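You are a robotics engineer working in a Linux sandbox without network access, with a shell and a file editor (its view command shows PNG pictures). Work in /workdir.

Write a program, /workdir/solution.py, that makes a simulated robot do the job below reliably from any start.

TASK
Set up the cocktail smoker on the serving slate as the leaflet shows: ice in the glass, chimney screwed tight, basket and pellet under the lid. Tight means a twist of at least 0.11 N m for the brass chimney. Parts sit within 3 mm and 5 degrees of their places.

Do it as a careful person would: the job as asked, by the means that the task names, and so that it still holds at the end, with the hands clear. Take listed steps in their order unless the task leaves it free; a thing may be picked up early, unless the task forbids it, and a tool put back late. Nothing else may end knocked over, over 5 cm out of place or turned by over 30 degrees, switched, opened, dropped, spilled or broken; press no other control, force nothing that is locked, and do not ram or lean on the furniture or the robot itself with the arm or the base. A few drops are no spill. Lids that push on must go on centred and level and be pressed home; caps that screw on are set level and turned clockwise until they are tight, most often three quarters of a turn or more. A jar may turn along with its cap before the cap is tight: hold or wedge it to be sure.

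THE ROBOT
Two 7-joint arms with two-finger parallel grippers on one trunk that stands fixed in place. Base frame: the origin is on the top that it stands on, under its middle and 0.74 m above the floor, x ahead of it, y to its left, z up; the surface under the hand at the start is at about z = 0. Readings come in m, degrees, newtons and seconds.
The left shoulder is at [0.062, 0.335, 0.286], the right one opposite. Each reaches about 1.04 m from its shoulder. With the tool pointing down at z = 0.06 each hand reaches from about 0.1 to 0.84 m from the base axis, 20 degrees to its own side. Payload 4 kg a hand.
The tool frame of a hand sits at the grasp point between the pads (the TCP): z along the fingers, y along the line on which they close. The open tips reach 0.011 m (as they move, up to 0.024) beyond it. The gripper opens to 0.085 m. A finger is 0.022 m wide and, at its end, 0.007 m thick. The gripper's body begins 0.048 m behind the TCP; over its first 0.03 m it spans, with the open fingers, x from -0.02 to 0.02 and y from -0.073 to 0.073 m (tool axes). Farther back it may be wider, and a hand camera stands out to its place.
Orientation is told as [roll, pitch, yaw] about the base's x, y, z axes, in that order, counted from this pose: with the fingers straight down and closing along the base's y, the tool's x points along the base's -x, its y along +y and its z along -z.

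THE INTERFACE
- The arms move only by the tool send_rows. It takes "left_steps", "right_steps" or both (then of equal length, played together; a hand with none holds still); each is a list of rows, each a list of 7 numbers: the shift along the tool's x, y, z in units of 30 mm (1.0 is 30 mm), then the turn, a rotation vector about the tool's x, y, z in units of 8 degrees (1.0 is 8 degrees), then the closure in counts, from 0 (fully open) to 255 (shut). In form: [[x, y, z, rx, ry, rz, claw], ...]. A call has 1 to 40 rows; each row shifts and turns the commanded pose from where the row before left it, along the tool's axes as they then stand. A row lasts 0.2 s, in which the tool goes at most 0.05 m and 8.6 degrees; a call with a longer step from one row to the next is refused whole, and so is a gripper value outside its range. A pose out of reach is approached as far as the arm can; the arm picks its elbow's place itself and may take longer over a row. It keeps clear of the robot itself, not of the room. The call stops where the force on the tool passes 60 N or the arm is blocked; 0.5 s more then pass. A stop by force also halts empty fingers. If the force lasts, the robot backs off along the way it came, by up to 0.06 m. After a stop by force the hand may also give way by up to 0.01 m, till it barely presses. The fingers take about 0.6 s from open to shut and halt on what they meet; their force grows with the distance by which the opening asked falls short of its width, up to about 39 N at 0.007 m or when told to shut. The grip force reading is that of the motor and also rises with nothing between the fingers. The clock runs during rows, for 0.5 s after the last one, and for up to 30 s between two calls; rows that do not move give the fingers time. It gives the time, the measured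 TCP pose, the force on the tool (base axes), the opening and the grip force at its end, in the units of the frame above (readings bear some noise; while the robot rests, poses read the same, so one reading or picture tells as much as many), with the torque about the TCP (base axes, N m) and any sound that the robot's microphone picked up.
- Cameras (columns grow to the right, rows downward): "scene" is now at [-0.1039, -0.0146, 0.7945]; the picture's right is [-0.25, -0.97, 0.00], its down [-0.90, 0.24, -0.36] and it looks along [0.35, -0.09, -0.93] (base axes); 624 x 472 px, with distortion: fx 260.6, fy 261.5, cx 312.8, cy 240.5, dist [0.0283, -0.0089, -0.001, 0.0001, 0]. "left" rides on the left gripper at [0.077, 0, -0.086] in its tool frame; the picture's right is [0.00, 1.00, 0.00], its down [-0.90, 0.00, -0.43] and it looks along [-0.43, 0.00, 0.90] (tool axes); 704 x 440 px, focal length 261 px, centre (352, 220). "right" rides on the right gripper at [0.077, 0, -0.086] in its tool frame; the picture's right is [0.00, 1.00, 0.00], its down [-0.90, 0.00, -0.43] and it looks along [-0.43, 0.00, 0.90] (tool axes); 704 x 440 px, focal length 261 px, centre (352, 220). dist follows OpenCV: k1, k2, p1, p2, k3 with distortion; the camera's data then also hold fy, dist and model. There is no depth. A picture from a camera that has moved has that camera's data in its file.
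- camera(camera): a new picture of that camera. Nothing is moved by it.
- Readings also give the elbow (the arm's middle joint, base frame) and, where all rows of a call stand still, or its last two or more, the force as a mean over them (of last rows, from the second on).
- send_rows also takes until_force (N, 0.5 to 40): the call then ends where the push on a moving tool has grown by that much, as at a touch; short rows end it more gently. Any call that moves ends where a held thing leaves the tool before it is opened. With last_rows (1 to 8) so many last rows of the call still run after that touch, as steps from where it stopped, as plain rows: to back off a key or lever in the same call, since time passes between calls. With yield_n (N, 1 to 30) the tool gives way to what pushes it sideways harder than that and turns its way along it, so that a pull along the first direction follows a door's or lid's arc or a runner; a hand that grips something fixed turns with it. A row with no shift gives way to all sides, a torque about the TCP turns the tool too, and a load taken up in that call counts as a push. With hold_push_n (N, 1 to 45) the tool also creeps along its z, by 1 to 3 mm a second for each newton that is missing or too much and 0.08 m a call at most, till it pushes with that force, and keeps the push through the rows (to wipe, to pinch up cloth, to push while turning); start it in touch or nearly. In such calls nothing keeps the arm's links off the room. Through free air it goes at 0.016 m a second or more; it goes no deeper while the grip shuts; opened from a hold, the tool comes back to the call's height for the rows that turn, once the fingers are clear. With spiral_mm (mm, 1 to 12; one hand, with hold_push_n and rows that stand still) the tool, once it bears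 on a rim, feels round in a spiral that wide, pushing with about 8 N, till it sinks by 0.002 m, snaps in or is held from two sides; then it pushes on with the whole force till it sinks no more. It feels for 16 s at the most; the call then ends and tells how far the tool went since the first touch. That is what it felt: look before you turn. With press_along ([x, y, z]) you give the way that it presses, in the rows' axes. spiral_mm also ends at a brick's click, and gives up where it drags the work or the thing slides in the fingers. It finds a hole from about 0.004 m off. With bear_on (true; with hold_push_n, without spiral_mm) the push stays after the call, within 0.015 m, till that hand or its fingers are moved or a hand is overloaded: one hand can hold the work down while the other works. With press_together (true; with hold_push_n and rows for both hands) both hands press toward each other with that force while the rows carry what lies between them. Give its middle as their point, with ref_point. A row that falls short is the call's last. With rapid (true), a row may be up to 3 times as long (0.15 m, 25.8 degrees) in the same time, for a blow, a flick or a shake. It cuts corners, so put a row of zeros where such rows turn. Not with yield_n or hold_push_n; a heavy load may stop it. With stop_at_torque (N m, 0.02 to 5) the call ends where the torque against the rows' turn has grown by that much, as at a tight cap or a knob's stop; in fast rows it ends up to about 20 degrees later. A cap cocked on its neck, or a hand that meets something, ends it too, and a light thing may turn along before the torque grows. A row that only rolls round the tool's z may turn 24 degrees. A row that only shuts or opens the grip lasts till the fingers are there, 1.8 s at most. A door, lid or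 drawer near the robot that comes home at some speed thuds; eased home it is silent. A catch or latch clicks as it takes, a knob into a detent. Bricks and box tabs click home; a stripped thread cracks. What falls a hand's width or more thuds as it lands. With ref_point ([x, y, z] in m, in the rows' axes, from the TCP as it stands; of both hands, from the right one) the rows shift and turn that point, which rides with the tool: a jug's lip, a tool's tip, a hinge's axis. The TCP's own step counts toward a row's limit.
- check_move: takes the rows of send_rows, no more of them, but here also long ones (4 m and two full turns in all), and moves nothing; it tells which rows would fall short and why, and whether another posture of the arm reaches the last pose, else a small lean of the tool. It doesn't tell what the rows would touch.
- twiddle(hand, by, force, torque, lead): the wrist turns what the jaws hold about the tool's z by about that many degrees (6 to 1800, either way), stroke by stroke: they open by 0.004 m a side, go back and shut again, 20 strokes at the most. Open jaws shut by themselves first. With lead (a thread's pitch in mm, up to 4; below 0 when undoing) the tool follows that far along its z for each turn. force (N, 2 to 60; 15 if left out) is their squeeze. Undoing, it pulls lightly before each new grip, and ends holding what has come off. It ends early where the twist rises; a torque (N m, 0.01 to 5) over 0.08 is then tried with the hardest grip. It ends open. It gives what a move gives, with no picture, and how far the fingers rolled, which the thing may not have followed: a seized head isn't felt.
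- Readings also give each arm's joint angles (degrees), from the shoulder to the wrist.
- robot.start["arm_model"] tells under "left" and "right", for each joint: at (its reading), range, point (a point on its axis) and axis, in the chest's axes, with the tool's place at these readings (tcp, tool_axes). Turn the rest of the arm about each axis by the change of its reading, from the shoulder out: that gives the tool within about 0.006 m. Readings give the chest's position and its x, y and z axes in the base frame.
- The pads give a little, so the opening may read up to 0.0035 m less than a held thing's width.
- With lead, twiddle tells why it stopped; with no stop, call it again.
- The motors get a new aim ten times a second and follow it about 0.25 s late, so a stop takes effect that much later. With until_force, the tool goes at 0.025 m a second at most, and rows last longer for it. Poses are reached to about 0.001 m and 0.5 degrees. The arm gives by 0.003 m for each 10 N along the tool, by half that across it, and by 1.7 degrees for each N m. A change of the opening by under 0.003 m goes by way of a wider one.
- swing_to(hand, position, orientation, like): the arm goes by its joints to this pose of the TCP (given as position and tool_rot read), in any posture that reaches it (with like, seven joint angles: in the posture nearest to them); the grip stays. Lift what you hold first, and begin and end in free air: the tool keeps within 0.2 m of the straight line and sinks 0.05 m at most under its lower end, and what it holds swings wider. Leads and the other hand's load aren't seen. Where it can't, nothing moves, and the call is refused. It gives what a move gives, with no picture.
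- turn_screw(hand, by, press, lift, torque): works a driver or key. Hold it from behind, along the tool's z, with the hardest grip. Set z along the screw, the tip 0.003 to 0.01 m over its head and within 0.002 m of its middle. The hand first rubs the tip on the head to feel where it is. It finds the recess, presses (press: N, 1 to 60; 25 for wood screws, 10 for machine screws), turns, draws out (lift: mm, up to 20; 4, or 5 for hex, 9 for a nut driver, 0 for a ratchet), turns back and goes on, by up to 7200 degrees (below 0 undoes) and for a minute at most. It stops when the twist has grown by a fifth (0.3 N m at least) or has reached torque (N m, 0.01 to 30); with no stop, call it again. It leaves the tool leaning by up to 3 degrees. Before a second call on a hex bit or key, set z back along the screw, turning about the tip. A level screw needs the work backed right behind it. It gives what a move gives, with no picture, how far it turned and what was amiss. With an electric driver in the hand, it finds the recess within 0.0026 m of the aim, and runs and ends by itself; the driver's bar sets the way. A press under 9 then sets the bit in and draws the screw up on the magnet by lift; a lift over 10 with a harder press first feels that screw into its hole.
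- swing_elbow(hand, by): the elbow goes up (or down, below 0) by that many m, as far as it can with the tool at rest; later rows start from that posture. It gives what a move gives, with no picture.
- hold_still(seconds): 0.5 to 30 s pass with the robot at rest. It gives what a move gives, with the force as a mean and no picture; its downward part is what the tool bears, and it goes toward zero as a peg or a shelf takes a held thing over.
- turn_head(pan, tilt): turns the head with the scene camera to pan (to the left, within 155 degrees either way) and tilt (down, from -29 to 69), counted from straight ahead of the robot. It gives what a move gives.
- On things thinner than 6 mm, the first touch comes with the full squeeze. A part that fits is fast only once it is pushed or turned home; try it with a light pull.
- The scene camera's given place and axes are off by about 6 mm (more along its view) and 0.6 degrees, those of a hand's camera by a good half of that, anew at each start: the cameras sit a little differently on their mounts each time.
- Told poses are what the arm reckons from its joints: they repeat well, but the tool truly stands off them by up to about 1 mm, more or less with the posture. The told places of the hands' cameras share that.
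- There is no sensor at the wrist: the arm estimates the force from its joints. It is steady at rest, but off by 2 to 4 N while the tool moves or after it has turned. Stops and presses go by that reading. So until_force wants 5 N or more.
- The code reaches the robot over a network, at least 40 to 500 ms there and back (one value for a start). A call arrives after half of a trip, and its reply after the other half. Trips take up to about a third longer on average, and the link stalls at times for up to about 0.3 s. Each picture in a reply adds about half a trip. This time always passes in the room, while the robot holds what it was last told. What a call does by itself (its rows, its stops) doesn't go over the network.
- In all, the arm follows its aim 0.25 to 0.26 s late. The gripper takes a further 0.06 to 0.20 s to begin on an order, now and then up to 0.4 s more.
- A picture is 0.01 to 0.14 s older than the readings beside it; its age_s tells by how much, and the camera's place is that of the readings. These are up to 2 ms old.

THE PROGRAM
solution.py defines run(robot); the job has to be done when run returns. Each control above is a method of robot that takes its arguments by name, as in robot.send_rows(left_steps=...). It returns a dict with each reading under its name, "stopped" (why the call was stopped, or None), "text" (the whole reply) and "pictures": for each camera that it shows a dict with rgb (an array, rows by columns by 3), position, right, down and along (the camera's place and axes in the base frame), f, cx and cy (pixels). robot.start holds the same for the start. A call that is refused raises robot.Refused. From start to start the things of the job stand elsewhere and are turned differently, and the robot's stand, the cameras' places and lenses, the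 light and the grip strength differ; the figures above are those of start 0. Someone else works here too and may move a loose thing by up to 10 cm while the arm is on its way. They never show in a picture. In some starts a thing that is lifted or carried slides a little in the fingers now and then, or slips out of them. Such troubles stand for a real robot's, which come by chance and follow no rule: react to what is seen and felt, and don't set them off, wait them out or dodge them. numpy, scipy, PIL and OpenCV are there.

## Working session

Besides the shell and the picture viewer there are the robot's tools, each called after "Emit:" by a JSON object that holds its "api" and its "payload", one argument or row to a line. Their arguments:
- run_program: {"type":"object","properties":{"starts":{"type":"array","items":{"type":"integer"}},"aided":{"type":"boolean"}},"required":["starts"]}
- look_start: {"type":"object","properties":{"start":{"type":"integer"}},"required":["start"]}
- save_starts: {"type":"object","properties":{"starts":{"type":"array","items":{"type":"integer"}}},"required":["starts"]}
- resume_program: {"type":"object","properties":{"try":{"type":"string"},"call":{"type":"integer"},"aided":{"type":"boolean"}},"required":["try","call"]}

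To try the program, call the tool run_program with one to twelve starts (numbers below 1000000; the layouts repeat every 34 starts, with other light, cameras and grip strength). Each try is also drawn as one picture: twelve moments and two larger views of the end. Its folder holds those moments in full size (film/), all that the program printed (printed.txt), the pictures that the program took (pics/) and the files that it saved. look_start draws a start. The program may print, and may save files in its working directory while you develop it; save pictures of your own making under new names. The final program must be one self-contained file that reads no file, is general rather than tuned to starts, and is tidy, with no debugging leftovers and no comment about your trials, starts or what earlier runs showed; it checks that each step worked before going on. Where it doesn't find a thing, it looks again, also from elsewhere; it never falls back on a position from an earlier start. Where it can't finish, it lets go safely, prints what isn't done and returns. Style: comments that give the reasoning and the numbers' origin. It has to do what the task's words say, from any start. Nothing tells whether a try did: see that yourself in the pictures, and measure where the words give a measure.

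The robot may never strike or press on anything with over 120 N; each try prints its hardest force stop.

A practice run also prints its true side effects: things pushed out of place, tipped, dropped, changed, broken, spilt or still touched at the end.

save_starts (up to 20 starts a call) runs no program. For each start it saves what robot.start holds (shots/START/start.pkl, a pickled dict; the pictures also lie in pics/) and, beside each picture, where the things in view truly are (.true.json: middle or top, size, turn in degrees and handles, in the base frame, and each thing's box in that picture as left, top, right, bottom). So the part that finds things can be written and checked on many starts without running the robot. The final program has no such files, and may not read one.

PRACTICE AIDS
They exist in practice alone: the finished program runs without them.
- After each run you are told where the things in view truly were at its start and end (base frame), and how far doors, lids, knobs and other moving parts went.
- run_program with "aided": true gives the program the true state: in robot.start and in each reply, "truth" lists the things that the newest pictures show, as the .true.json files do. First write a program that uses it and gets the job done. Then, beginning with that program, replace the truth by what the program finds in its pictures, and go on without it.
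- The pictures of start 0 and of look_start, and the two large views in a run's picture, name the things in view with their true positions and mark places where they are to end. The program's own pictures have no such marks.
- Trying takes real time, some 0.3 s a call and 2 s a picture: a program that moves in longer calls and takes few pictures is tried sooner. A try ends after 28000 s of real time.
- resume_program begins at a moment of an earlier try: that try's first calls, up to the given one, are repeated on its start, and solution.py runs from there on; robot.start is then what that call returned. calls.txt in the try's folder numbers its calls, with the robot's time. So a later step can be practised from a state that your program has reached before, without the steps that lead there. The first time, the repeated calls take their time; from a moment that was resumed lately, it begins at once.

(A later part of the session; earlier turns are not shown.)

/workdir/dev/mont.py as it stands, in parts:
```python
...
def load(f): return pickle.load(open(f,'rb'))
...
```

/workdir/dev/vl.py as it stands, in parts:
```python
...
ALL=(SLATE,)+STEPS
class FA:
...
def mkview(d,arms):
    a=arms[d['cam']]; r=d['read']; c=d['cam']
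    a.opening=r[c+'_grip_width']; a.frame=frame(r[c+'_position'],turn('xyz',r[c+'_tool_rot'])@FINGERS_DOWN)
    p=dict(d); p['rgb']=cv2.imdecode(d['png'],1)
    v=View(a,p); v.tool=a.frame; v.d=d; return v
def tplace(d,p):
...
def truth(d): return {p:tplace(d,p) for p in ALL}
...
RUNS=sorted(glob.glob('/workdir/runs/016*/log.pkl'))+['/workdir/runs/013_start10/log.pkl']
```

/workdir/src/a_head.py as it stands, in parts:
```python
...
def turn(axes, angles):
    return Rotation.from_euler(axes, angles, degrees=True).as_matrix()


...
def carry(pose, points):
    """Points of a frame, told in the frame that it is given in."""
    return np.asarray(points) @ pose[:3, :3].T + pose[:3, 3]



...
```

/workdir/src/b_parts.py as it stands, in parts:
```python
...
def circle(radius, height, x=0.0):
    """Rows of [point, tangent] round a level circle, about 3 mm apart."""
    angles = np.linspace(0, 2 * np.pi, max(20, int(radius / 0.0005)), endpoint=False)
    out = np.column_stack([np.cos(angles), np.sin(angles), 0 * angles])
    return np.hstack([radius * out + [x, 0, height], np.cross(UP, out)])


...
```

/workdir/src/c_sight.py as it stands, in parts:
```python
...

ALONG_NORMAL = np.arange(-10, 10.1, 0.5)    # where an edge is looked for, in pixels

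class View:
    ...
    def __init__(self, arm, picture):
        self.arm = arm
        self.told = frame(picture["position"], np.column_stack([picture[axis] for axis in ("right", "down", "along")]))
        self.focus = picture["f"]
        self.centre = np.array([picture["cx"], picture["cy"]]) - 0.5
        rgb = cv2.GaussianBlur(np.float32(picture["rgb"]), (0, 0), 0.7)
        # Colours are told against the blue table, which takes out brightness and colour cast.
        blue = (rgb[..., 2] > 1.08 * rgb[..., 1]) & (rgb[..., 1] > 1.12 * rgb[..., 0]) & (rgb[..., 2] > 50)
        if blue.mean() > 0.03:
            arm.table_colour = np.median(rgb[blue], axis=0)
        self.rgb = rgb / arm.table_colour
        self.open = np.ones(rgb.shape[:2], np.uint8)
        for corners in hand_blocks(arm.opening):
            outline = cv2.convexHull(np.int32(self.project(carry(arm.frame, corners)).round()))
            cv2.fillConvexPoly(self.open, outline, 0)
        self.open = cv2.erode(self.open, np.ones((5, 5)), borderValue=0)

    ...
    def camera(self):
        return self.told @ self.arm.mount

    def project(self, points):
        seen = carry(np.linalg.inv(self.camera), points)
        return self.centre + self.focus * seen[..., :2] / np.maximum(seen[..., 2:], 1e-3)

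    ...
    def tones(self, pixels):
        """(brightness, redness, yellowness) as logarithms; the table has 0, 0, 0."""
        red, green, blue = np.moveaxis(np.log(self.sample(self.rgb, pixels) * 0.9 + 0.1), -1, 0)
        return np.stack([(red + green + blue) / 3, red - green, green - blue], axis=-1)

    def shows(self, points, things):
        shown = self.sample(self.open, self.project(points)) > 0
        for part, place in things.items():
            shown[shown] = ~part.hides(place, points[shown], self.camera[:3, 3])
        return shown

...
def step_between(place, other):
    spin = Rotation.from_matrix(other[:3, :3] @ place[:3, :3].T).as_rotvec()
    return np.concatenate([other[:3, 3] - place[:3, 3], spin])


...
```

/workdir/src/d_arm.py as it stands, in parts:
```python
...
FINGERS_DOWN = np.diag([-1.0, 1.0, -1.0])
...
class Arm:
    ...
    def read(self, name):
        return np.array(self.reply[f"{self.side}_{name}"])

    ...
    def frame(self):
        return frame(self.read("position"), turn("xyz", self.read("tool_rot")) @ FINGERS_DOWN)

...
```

View /workdir/dev/v.png

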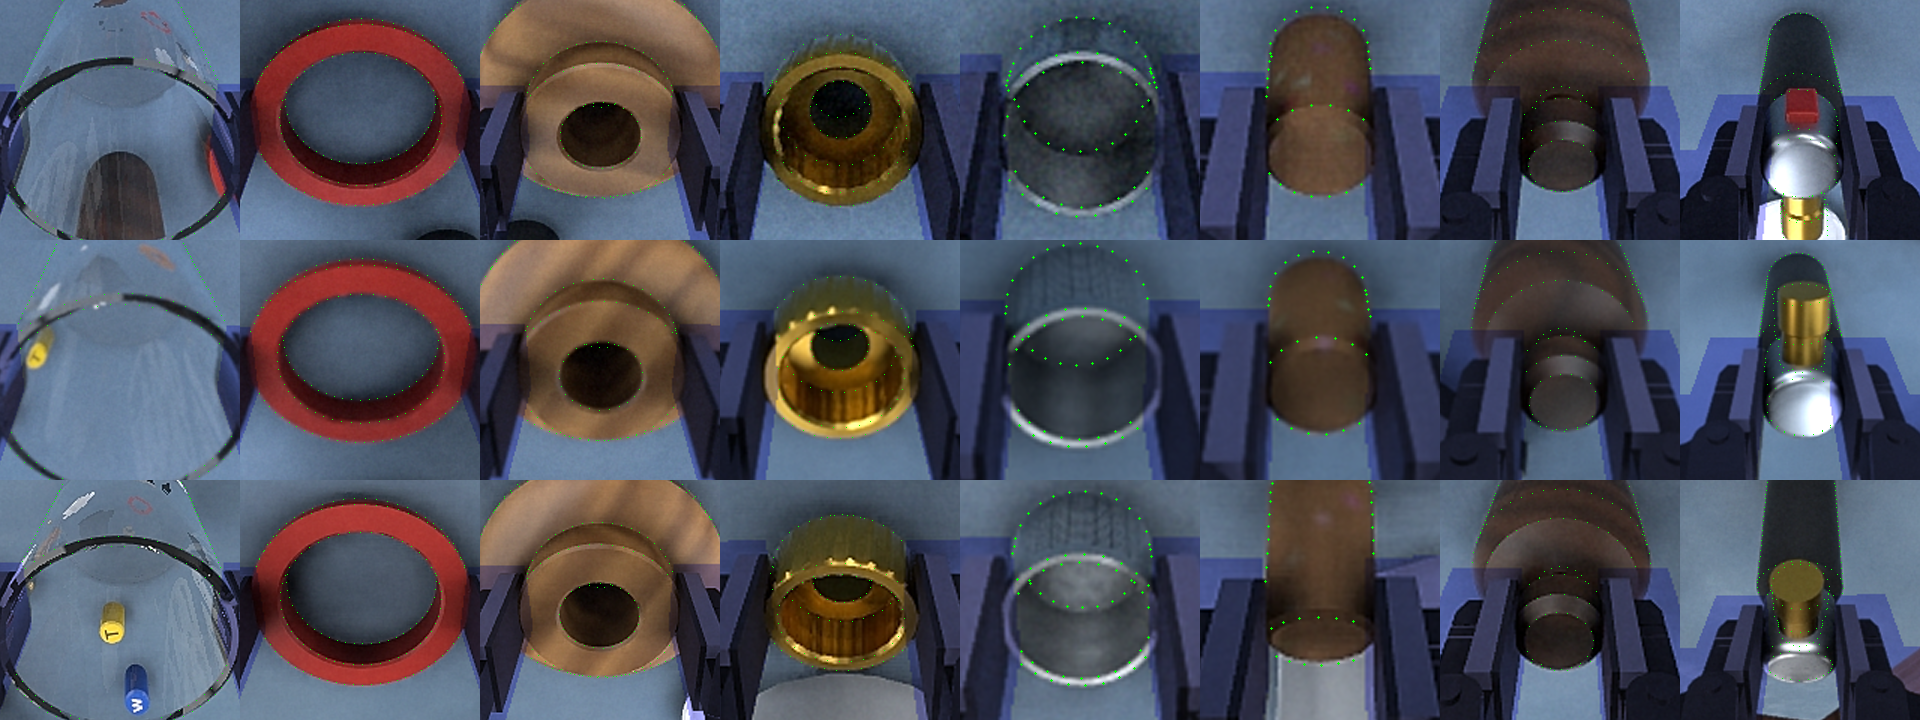

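```bash
cd /workdir; cat > dev/t12.py <<'E'
from vl import *
N=frame([.077,0,-.086],np.array([[0,1,0],[-.9024,0,-.4309],[-.4309,0,.9024]]).T)
for f in RUNS[:7]:
    L=load(f)
    for c in ('left','right'):
        A=[];B=[];R=[]
        for d in L:
            if d['cam']!=c: continue
            r=d['read']; tool=frame(r[c+'_position'],turn('xyz',r[c+'_tool_rot'])@FINGERS_DOWN)
            told=frame(d["position"], np.column_stack([d[a] for a in ("right", "down", "along")]))
            A.append(np.hstack([tool[:3,:3],np.eye(3)])); B.append(told[:3,3]-(tool@N)[:3,3]); R.append(step_between(tool@N,told)[3:]*57.3)
        A=np.vstack(A);B=np.concatenate(B)*1e3; x=np.linalg.solve(A.T@A+np.diag([0,0,1,0,0,0]),A.T@B); res=(B-A@x).reshape(-1,3)
        print(f[19:26],c,len(R),x,res.std(0),abs(res).max(0),np.mean(R,0),np.std(R,0))
E
python3 dev/t12.py
```

```text
tart1/l left 67 [-0.13  0.   -0.06  0.21 -0.66  0.1 ] [0.23 0.27 0.26] [0.63 0.88 0.81] [-0.16 -0.    0.02] [0.04 0.05 0.04]
tart1/l right 15 [-0.11 -0.06  0.    0.52  0.67  0.25] [0.21 0.25 0.29] [0.39 0.43 0.71] [-0.12  0.    0.02] [0.05 0.06 0.08]
tart13/ left 16 [-0.21 -0.07  0.    0.64 -0.26  0.11] [0.18 0.18 0.18] [0.33 0.37 0.43] [-0.03 -0.07  0.04] [0.04 0.04 0.04]
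tart13/ right 64 [-0.22 -0.03  0.01 -0.03  0.7   0.3 ] [0.18 0.19 0.2 ] [0.43 0.46 0.54] [ 0.02 -0.09  0.02] [0.04 0.05 0.04]
tart15/ left 56 [-0.22 -0.03  0.15 -0.42 -0.64  0.35] [0.18 0.23 0.2 ] [0.45 0.73 0.47] [-0.03  0.01 -0.07] [0.05 0.04 0.05]
tart15/ right 24 [-0.29  0.07  0.    0.87 -0.01  0.34] [0.24 0.2  0.19] [0.6  0.35 0.34] [ 0.04  0.   -0.1 ] [0.04 0.04 0.05]
tart18/ left 21 [-0.29 -0.02 -0.03 -0.32 -0.76  0.07] [0.23 0.23 0.35] [0.4  0.51 1.11] [-0.06 -0.08  0.07] [0.03 0.04 0.06]
tart18/ right 59 [-0.26  0.02  0.05  1.08  0.09  0.44] [0.18 0.25 0.2 ] [0.49 0.61 0.59] [-0.03 -0.1   0.05] [0.05 0.05 0.04]
tart2/l left 35 [-0.05 -0.02 -0.02  0.25 -0.75  0.15] [0.22 0.29 0.27] [0.59 1.11 0.96] [-0.02 -0.12 -0.03] [0.04 0.05 0.07]
tart2/l right 45 [-0.26  0.1   0.01  0.62  0.94  0.47] [0.21 0.24 0.26] [0.68 0.62 0.98] [ 0.04 -0.14 -0.01] [0.05 0.08 0.06]
tart20/ left 73 [-0.21 -0.04 -0.18 -0.89  0.04 -0.04] [0.23 0.24 0.26] [0.77 1.15 1.23] [ 0.   -0.03 -0.  ] [0.05 0.05 0.04]
tart20/ right 22 [-0.11  0.09  0.01  0.4  -0.84  0.35] [0.2  0.33 0.23] [0.6  0.9  0.65] [ 0.07 -0.04 -0.01] [0.06 0.04 0.06]
tart24/ left 63 [-0.23  0.01  0.01  0.86 -0.04  0.17] [0.24 0.19 0.23] [1.03 0.44 0.66] [-0.04 -0.03  0.1 ] [0.04 0.05 0.05]
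tart24/ right 22 [-0.14 -0.11 -0.08 -0.48  0.71  0.29] [0.16 0.2  0.27] [0.28 0.49 0.66] [ 0.02 -0.05  0.11] [0.04 0.05 0.05]
```

```bash
cd /workdir; python3 - <<'E'
s=open('src/c_sight.py').read()
s=s.replace('''        self.focus = picture["f"]''','''        self.tool = self.told @ np.linalg.inv(CAMERA_ON_TOOL)
        self.focus = picture["f"]''')
s=s.replace("carry(arm.frame, corners)","carry(self.tool, corners)")
s=s.replace('''ALONG_NORMAL =''','''CAMERA_ON_TOOL = frame([0.077, 0.0, -0.086], turn("zy", [90, -25.5]))
ALONG_NORMAL =''')
open('src/c_sight.py','w').write(s)
s=open('dev/vl.py').read()
s=s.replace("v.tool=a.frame; ","")
open('dev/vl.py','w').write(s)
E
python3 dev/t10.py | cut -c1-110
cat > dev/t13.py <<'E'
from vl import *
M=load('dev/mounts.pkl'); acc={}; tc=[]
for f in RUNS:
    L=load(f); arms={s:FA(s) for s in ('left','right')}
    for s in arms: arms[s].mount=M[f][s]
    for d in L:
        if d['cam']=='scene' or not d['tag'].endswith(('calib','high','survey')): continue
        v=mkview(d,arms); T=truth(d); tc.append(v.arm.table_colour)
        for p in ALL:
            if p.name in d['done'] or p.name not in d['seen'] or d['truth'][p.name]['tilt']>1: continue
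            if np.linalg.norm(T[p][:3,3]-v.camera[:3,3])>.55: continue
            for i,s in enumerate(p.solids):
                X=carry(T[p],s.skin); X=X[v.shows(X,T)]
                if len(X)>10: acc.setdefault((p.name,i),[]).append(v.tones(v.project(X)))
            X=carry(T[p],circle(p.radius+.008,0)[:,:3]); X=X[v.shows(X,T)]
            acc.setdefault(('around',0),[]).append(v.tones(v.project(X)))
for k,a in acc.items():
    m=np.array([np.median(x,0) for x in a if len(x)]); a=np.vstack(a)
    print(k,len(m),'pix',*np.percentile(a,[15,50,85],axis=0).T,'med',*np.percentile(m,[4,96],axis=0).T)
print(np.percentile(tc,[0,5,50,95,100],axis=0)); tc=np.array(tc); print(np.percentile(tc[:,1:]/tc[:,:2],[0,5,50,95,100],axis=0))
E
python3 dev/t13.py
```

```text
gripped y | high-hover x y | gripped-hover x | hover-truth x y | z
('tart1/l', 'left') 7 [ 0.4   0.02 -0.11 -0.44  1.5   0.56 -0.59] [0.18 0.23 0.11 0.35 0.42 0.73 0.74]
('tart1/l', 'right') 1 [ 0.19 -0.04  0.14 -0.53  0.18 -0.16 -1.25] [0. 0. 0. 0. 0. 0. 0.]
('tart10/', 'left') 5 [ 0.16 -0.07  0.05 -0.15  0.17 -0.14 -0.31] [0.14 0.09 0.12 0.21 0.46 0.35 0.36]
('tart10/', 'right') 2 [-0.13  0.27  0.01 -0.1  -0.96 -1.31  0.3 ] [0.22 0.15 0.32 0.06 0.42 0.35 1.02]
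('tart13/', 'left') 1 [ 0.07  0.14 -0.1   0.03 -0.07 -0.48 -0.66] [0. 0. 0. 0. 0. 0. 0.]
('tart13/', 'right') 7 [ 0.1  -0.04 -0.06  0.04 -0.02  0.43 -0.4 ] [0.17 0.29 0.17 0.27 0.66 0.37 1.03]
('tart15/', 'left') 6 [-0.04 -0.14 -0.06 -0.09  0.14  0.23 -0.56] [0.16 0.16 0.15 0.18 0.52 0.35 1.23]
('tart15/', 'right') 2 [ 0.2   0.35  0.09 -0.13  0.7   0.24  0.35] [0.01 0.34 0.03 0.25 0.33 0.38 0.37]
('tart18/', 'left') 2 [-0.09  0.09 -0.13 -0.01  0.37  0.43 -0.2 ] [0.07 0.18 0.06 0.21 0.02 0.26 0.84]
('tart18/', 'right') 6 [-0.28 -0.22  0.03 -0.11  0.64  0.68 -1.11] [0.26 0.22 0.17 0.2  1.12 1.07 0.86]
('tart2/l', 'left') 3 [-0.01 -0.03 -0.14 -0.3   1.64  0.22 -0.21] [0.07 0.12 0.28 0.17 0.08 0.69 0.36]
('tart2/l', 'right') 5 [ 0.12  0.14  0.02  0.1   1.03  0.34 -0.64] [0.19 0.33 0.08 0.23 0.83 0.86 1.42]
('tart20/', 'left') 10 [-0.35  0.04  0.13 -0.06 -0.39  0.11 -0.8 ] [0.17 0.26 0.19 0.29 0.57 0.49 0.77]
('tart20/', 'right') 1 [ 0.24 -0.23  0.05  0.   -0.63  1.06 -0.8 ] [0. 0. 0. 0. 0. 0. 0.]
('tart24/', 'left') 7 [-0.16 -0.27 -0.09 -0.18  0.57 -0.55 -0.71] [0.08 0.26 0.14 0.12 0.7  0.36 0.84]
('tart24/', 'right') 2 [ 0.45  0.01 -0.02 -0.26 -0.35 -0.4   0.16] [0.24 0.09 0.08 0.19 0.21 0.14 0.31]
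('tart28/', 'left') 6 [ 0.05  0.1   0.06  0.01 -0.24  0.08 -1.37] [0.16 0.39 0.16 0.27 0.62 0.27 2.16]
('tart28/', 'right') 3 [-0.16 -0.15 -0.04 -0.33  0.11 -0.1  -0.53] [0.18 0.02 0.07 0.05 0.23 0.24 0.92]
('tart3/l', 'left') 5 [-0.22  0.03  0.15  0.13  0.79  0.67 -0.6 ] [0.07 0.17 0.18 0.23 1.11 0.86 0.67]
('tart3/l', 'right') 3 [-0.03 -0.07 -0.01 -0.12  0.53 -0.3  -0.95] [0.17 0.2  0.07 0.18 0.42 0.89 1.28]
('tart44/', 'left') 6 [ 0.09 -0.09  0.1  -0.58  0.93  0.18 -0.59] [0.19 0.23 0.16 0.82 0.46 0.77 0.33]
('tart44/', 'right') 3 [-0.27 -0.42 -0.07 -0.24  0.38 -0.66 -0.27] [0.34 0.3  0.04 0.04 0.58 0.37 0.46]
('tart5/l', 'left') 7 [ 0.11  0.05  0.16 -0.17 -0.76 -0.   -0.54] [0.21 0.28 0.19 0.39 1.21 0.86 0.81]
('tart5/l', 'right') 1 [-0.43  0.44  0.01 -0.42 -1.26 -0.96 -2.86] [0. 0. 0. 0. 0. 0. 0.]
('tart6/l', 'left') 4 [ 0.69  0.04  0.01  0.07  0.3   0.97 -0.8 ] [0.09 0.11 0.08 0.38 0.66 0.5  0.4 ]
bar torch 15 [-0.13 -0.01 -0.03 -0.23 -0.5  -0.16 -1.34] [0.4  0.26 0.14 0.29 0.57 0.77 1.61]
brass chimney 15 [ 0.03  0.3   0.06 -0.07 -0.25 -0.03 -0.48] [0.33 0.26 0.18 0.33 0.91 0.77 0.64]
mesh basket 12 [-0.02 -0.05 -0.07 -0.14  0.35 -0.16  0.6 ] [0.16 0.33 0.17 0.23 0.86 0.78 0.52]
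rim seal 13 [ 0.08 -0.06  0.   -0.2   0.59  0.61 -0.03] [0.27 0.2  0.1  0.41 0.96 0.67 0.22]
rocks glass 13 [ 0.11 -0.03  0.09 -0.11  0.41  0.4  -0.86] [0.31 0.16 0.13 0.23 0.87 0.7  0.18]
smoke top 14 [ 0.03 -0.13  0.03 -0.11  0.78  0.18 -0.35] [0.24 0.19 0.25 0.33 0.65 0.6  0.28]
snuffer lid 12 [ 0.01  0.01 -0.07 -0.08  0.34  0.09 -0.52] [0.3  0.14 0.11 0.16 0.8  0.78 0.26]
wood pellet 11 [-0.02 -0.36  0.11 -0.18  0.9   0.21 -2.16] [0.28 0.19 0.21 0.69 0.99 0.64 0.55]
('mesh basket', 0) 157 pix [-0.56 -0.34  0.07] [-0.    0.08  0.12] [-0.01  0.06  0.1 ] med [-0.55  0.08] [0.   0.12] [0.  0.1]
('around', 0) 1870 pix [-0.2  -0.07  0.03] [-0.01  0.    0.02] [-0.01  0.    0.01] med [-0.25  0.07] [-0.01  0.02] [-0.01  0.01]
('wood pellet', 0) 166 pix [-0.59 -0.27 -0.03] [0.22 0.41 0.48] [0.13 0.35 0.48] med [-0.46 -0.1 ] [0.33 0.44] [0.24 0.41]
('bar torch', 0) 158 pix [-1.14 -0.88 -0.41] [0.   0.03 0.07] [-0.01  0.01  0.04] med [-1.1  -0.48] [0.01 0.07] [-0.01  0.03]
('bar torch', 1) 116 pix [-0.47 -0.12  0.55] [0.01 0.14 0.2 ] [-0.01  0.09  0.15] med [-0.34  0.44] [0.1  0.18] [0.02 0.15]
('bar torch', 2) 113 pix [-0.63 -0.25  0.13] [0.11 0.27 0.37] [0.12 0.51 0.83] med [-0.59  0.09] [0.16 0.35] [0.28 0.73]
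('snuffer lid', 0) 196 pix [-0.96 -0.64 -0.33] [0.13 0.3  0.37] [0.05 0.16 0.22] med [-0.89 -0.48] [0.25 0.33] [0.1  0.19]
('serving slate', 0) 247 pix [-0.54 -0.34 -0.26] [0.11 0.12 0.13] [0.08 0.1  0.11] med [-0.44 -0.26] [0.12 0.13] [0.09 0.11]
('smoke top', 0) 204 pix [-0.61 -0.1   0.05] [0.36 0.42 0.46] [0.3  0.4  0.48] med [-0.17 -0.02] [0.39 0.44] [0.36 0.46]
('rocks glass', 0) 141 pix [-0.08  0.    0.09] [-0.01  0.02  0.05] [-0.01  0.01  0.03] med [-0.06  0.09] [-0.    0.04] [-0.    0.02]
('ice block', 0) 140 pix [-0.16 -0.04  0.44] [0.02 0.06 0.15] [0.01 0.04 0.12] med [-0.16  0.56] [0.03 0.16] [0.01 0.13]
('rim seal', 0) 158 pix [-0.68 -0.28 -0.18] [0.7  0.99 1.1 ] [0.05 0.14 0.19] med [-0.35 -0.19] [0.88 1.09] [0.11 0.18]
('brass chimney', 0) 150 pix [-0.8  -0.41  0.03] [0.18 0.35 0.49] [0.33 0.71 1.04] med [-0.62 -0.08] [0.27 0.39] [0.61 0.81]
[[ 59.63  77.45  90.43]
 [ 68.48  81.77 101.4 ]
 [ 85.06 101.88 124.53]
 [105.17 126.29 148.68]
 [118.37 141.42 163.34]]
[[1.13 1.12]
 [1.16 1.16]
 [1.2  1.22]
 [1.28 1.26]
 [1.3  1.27]]
```

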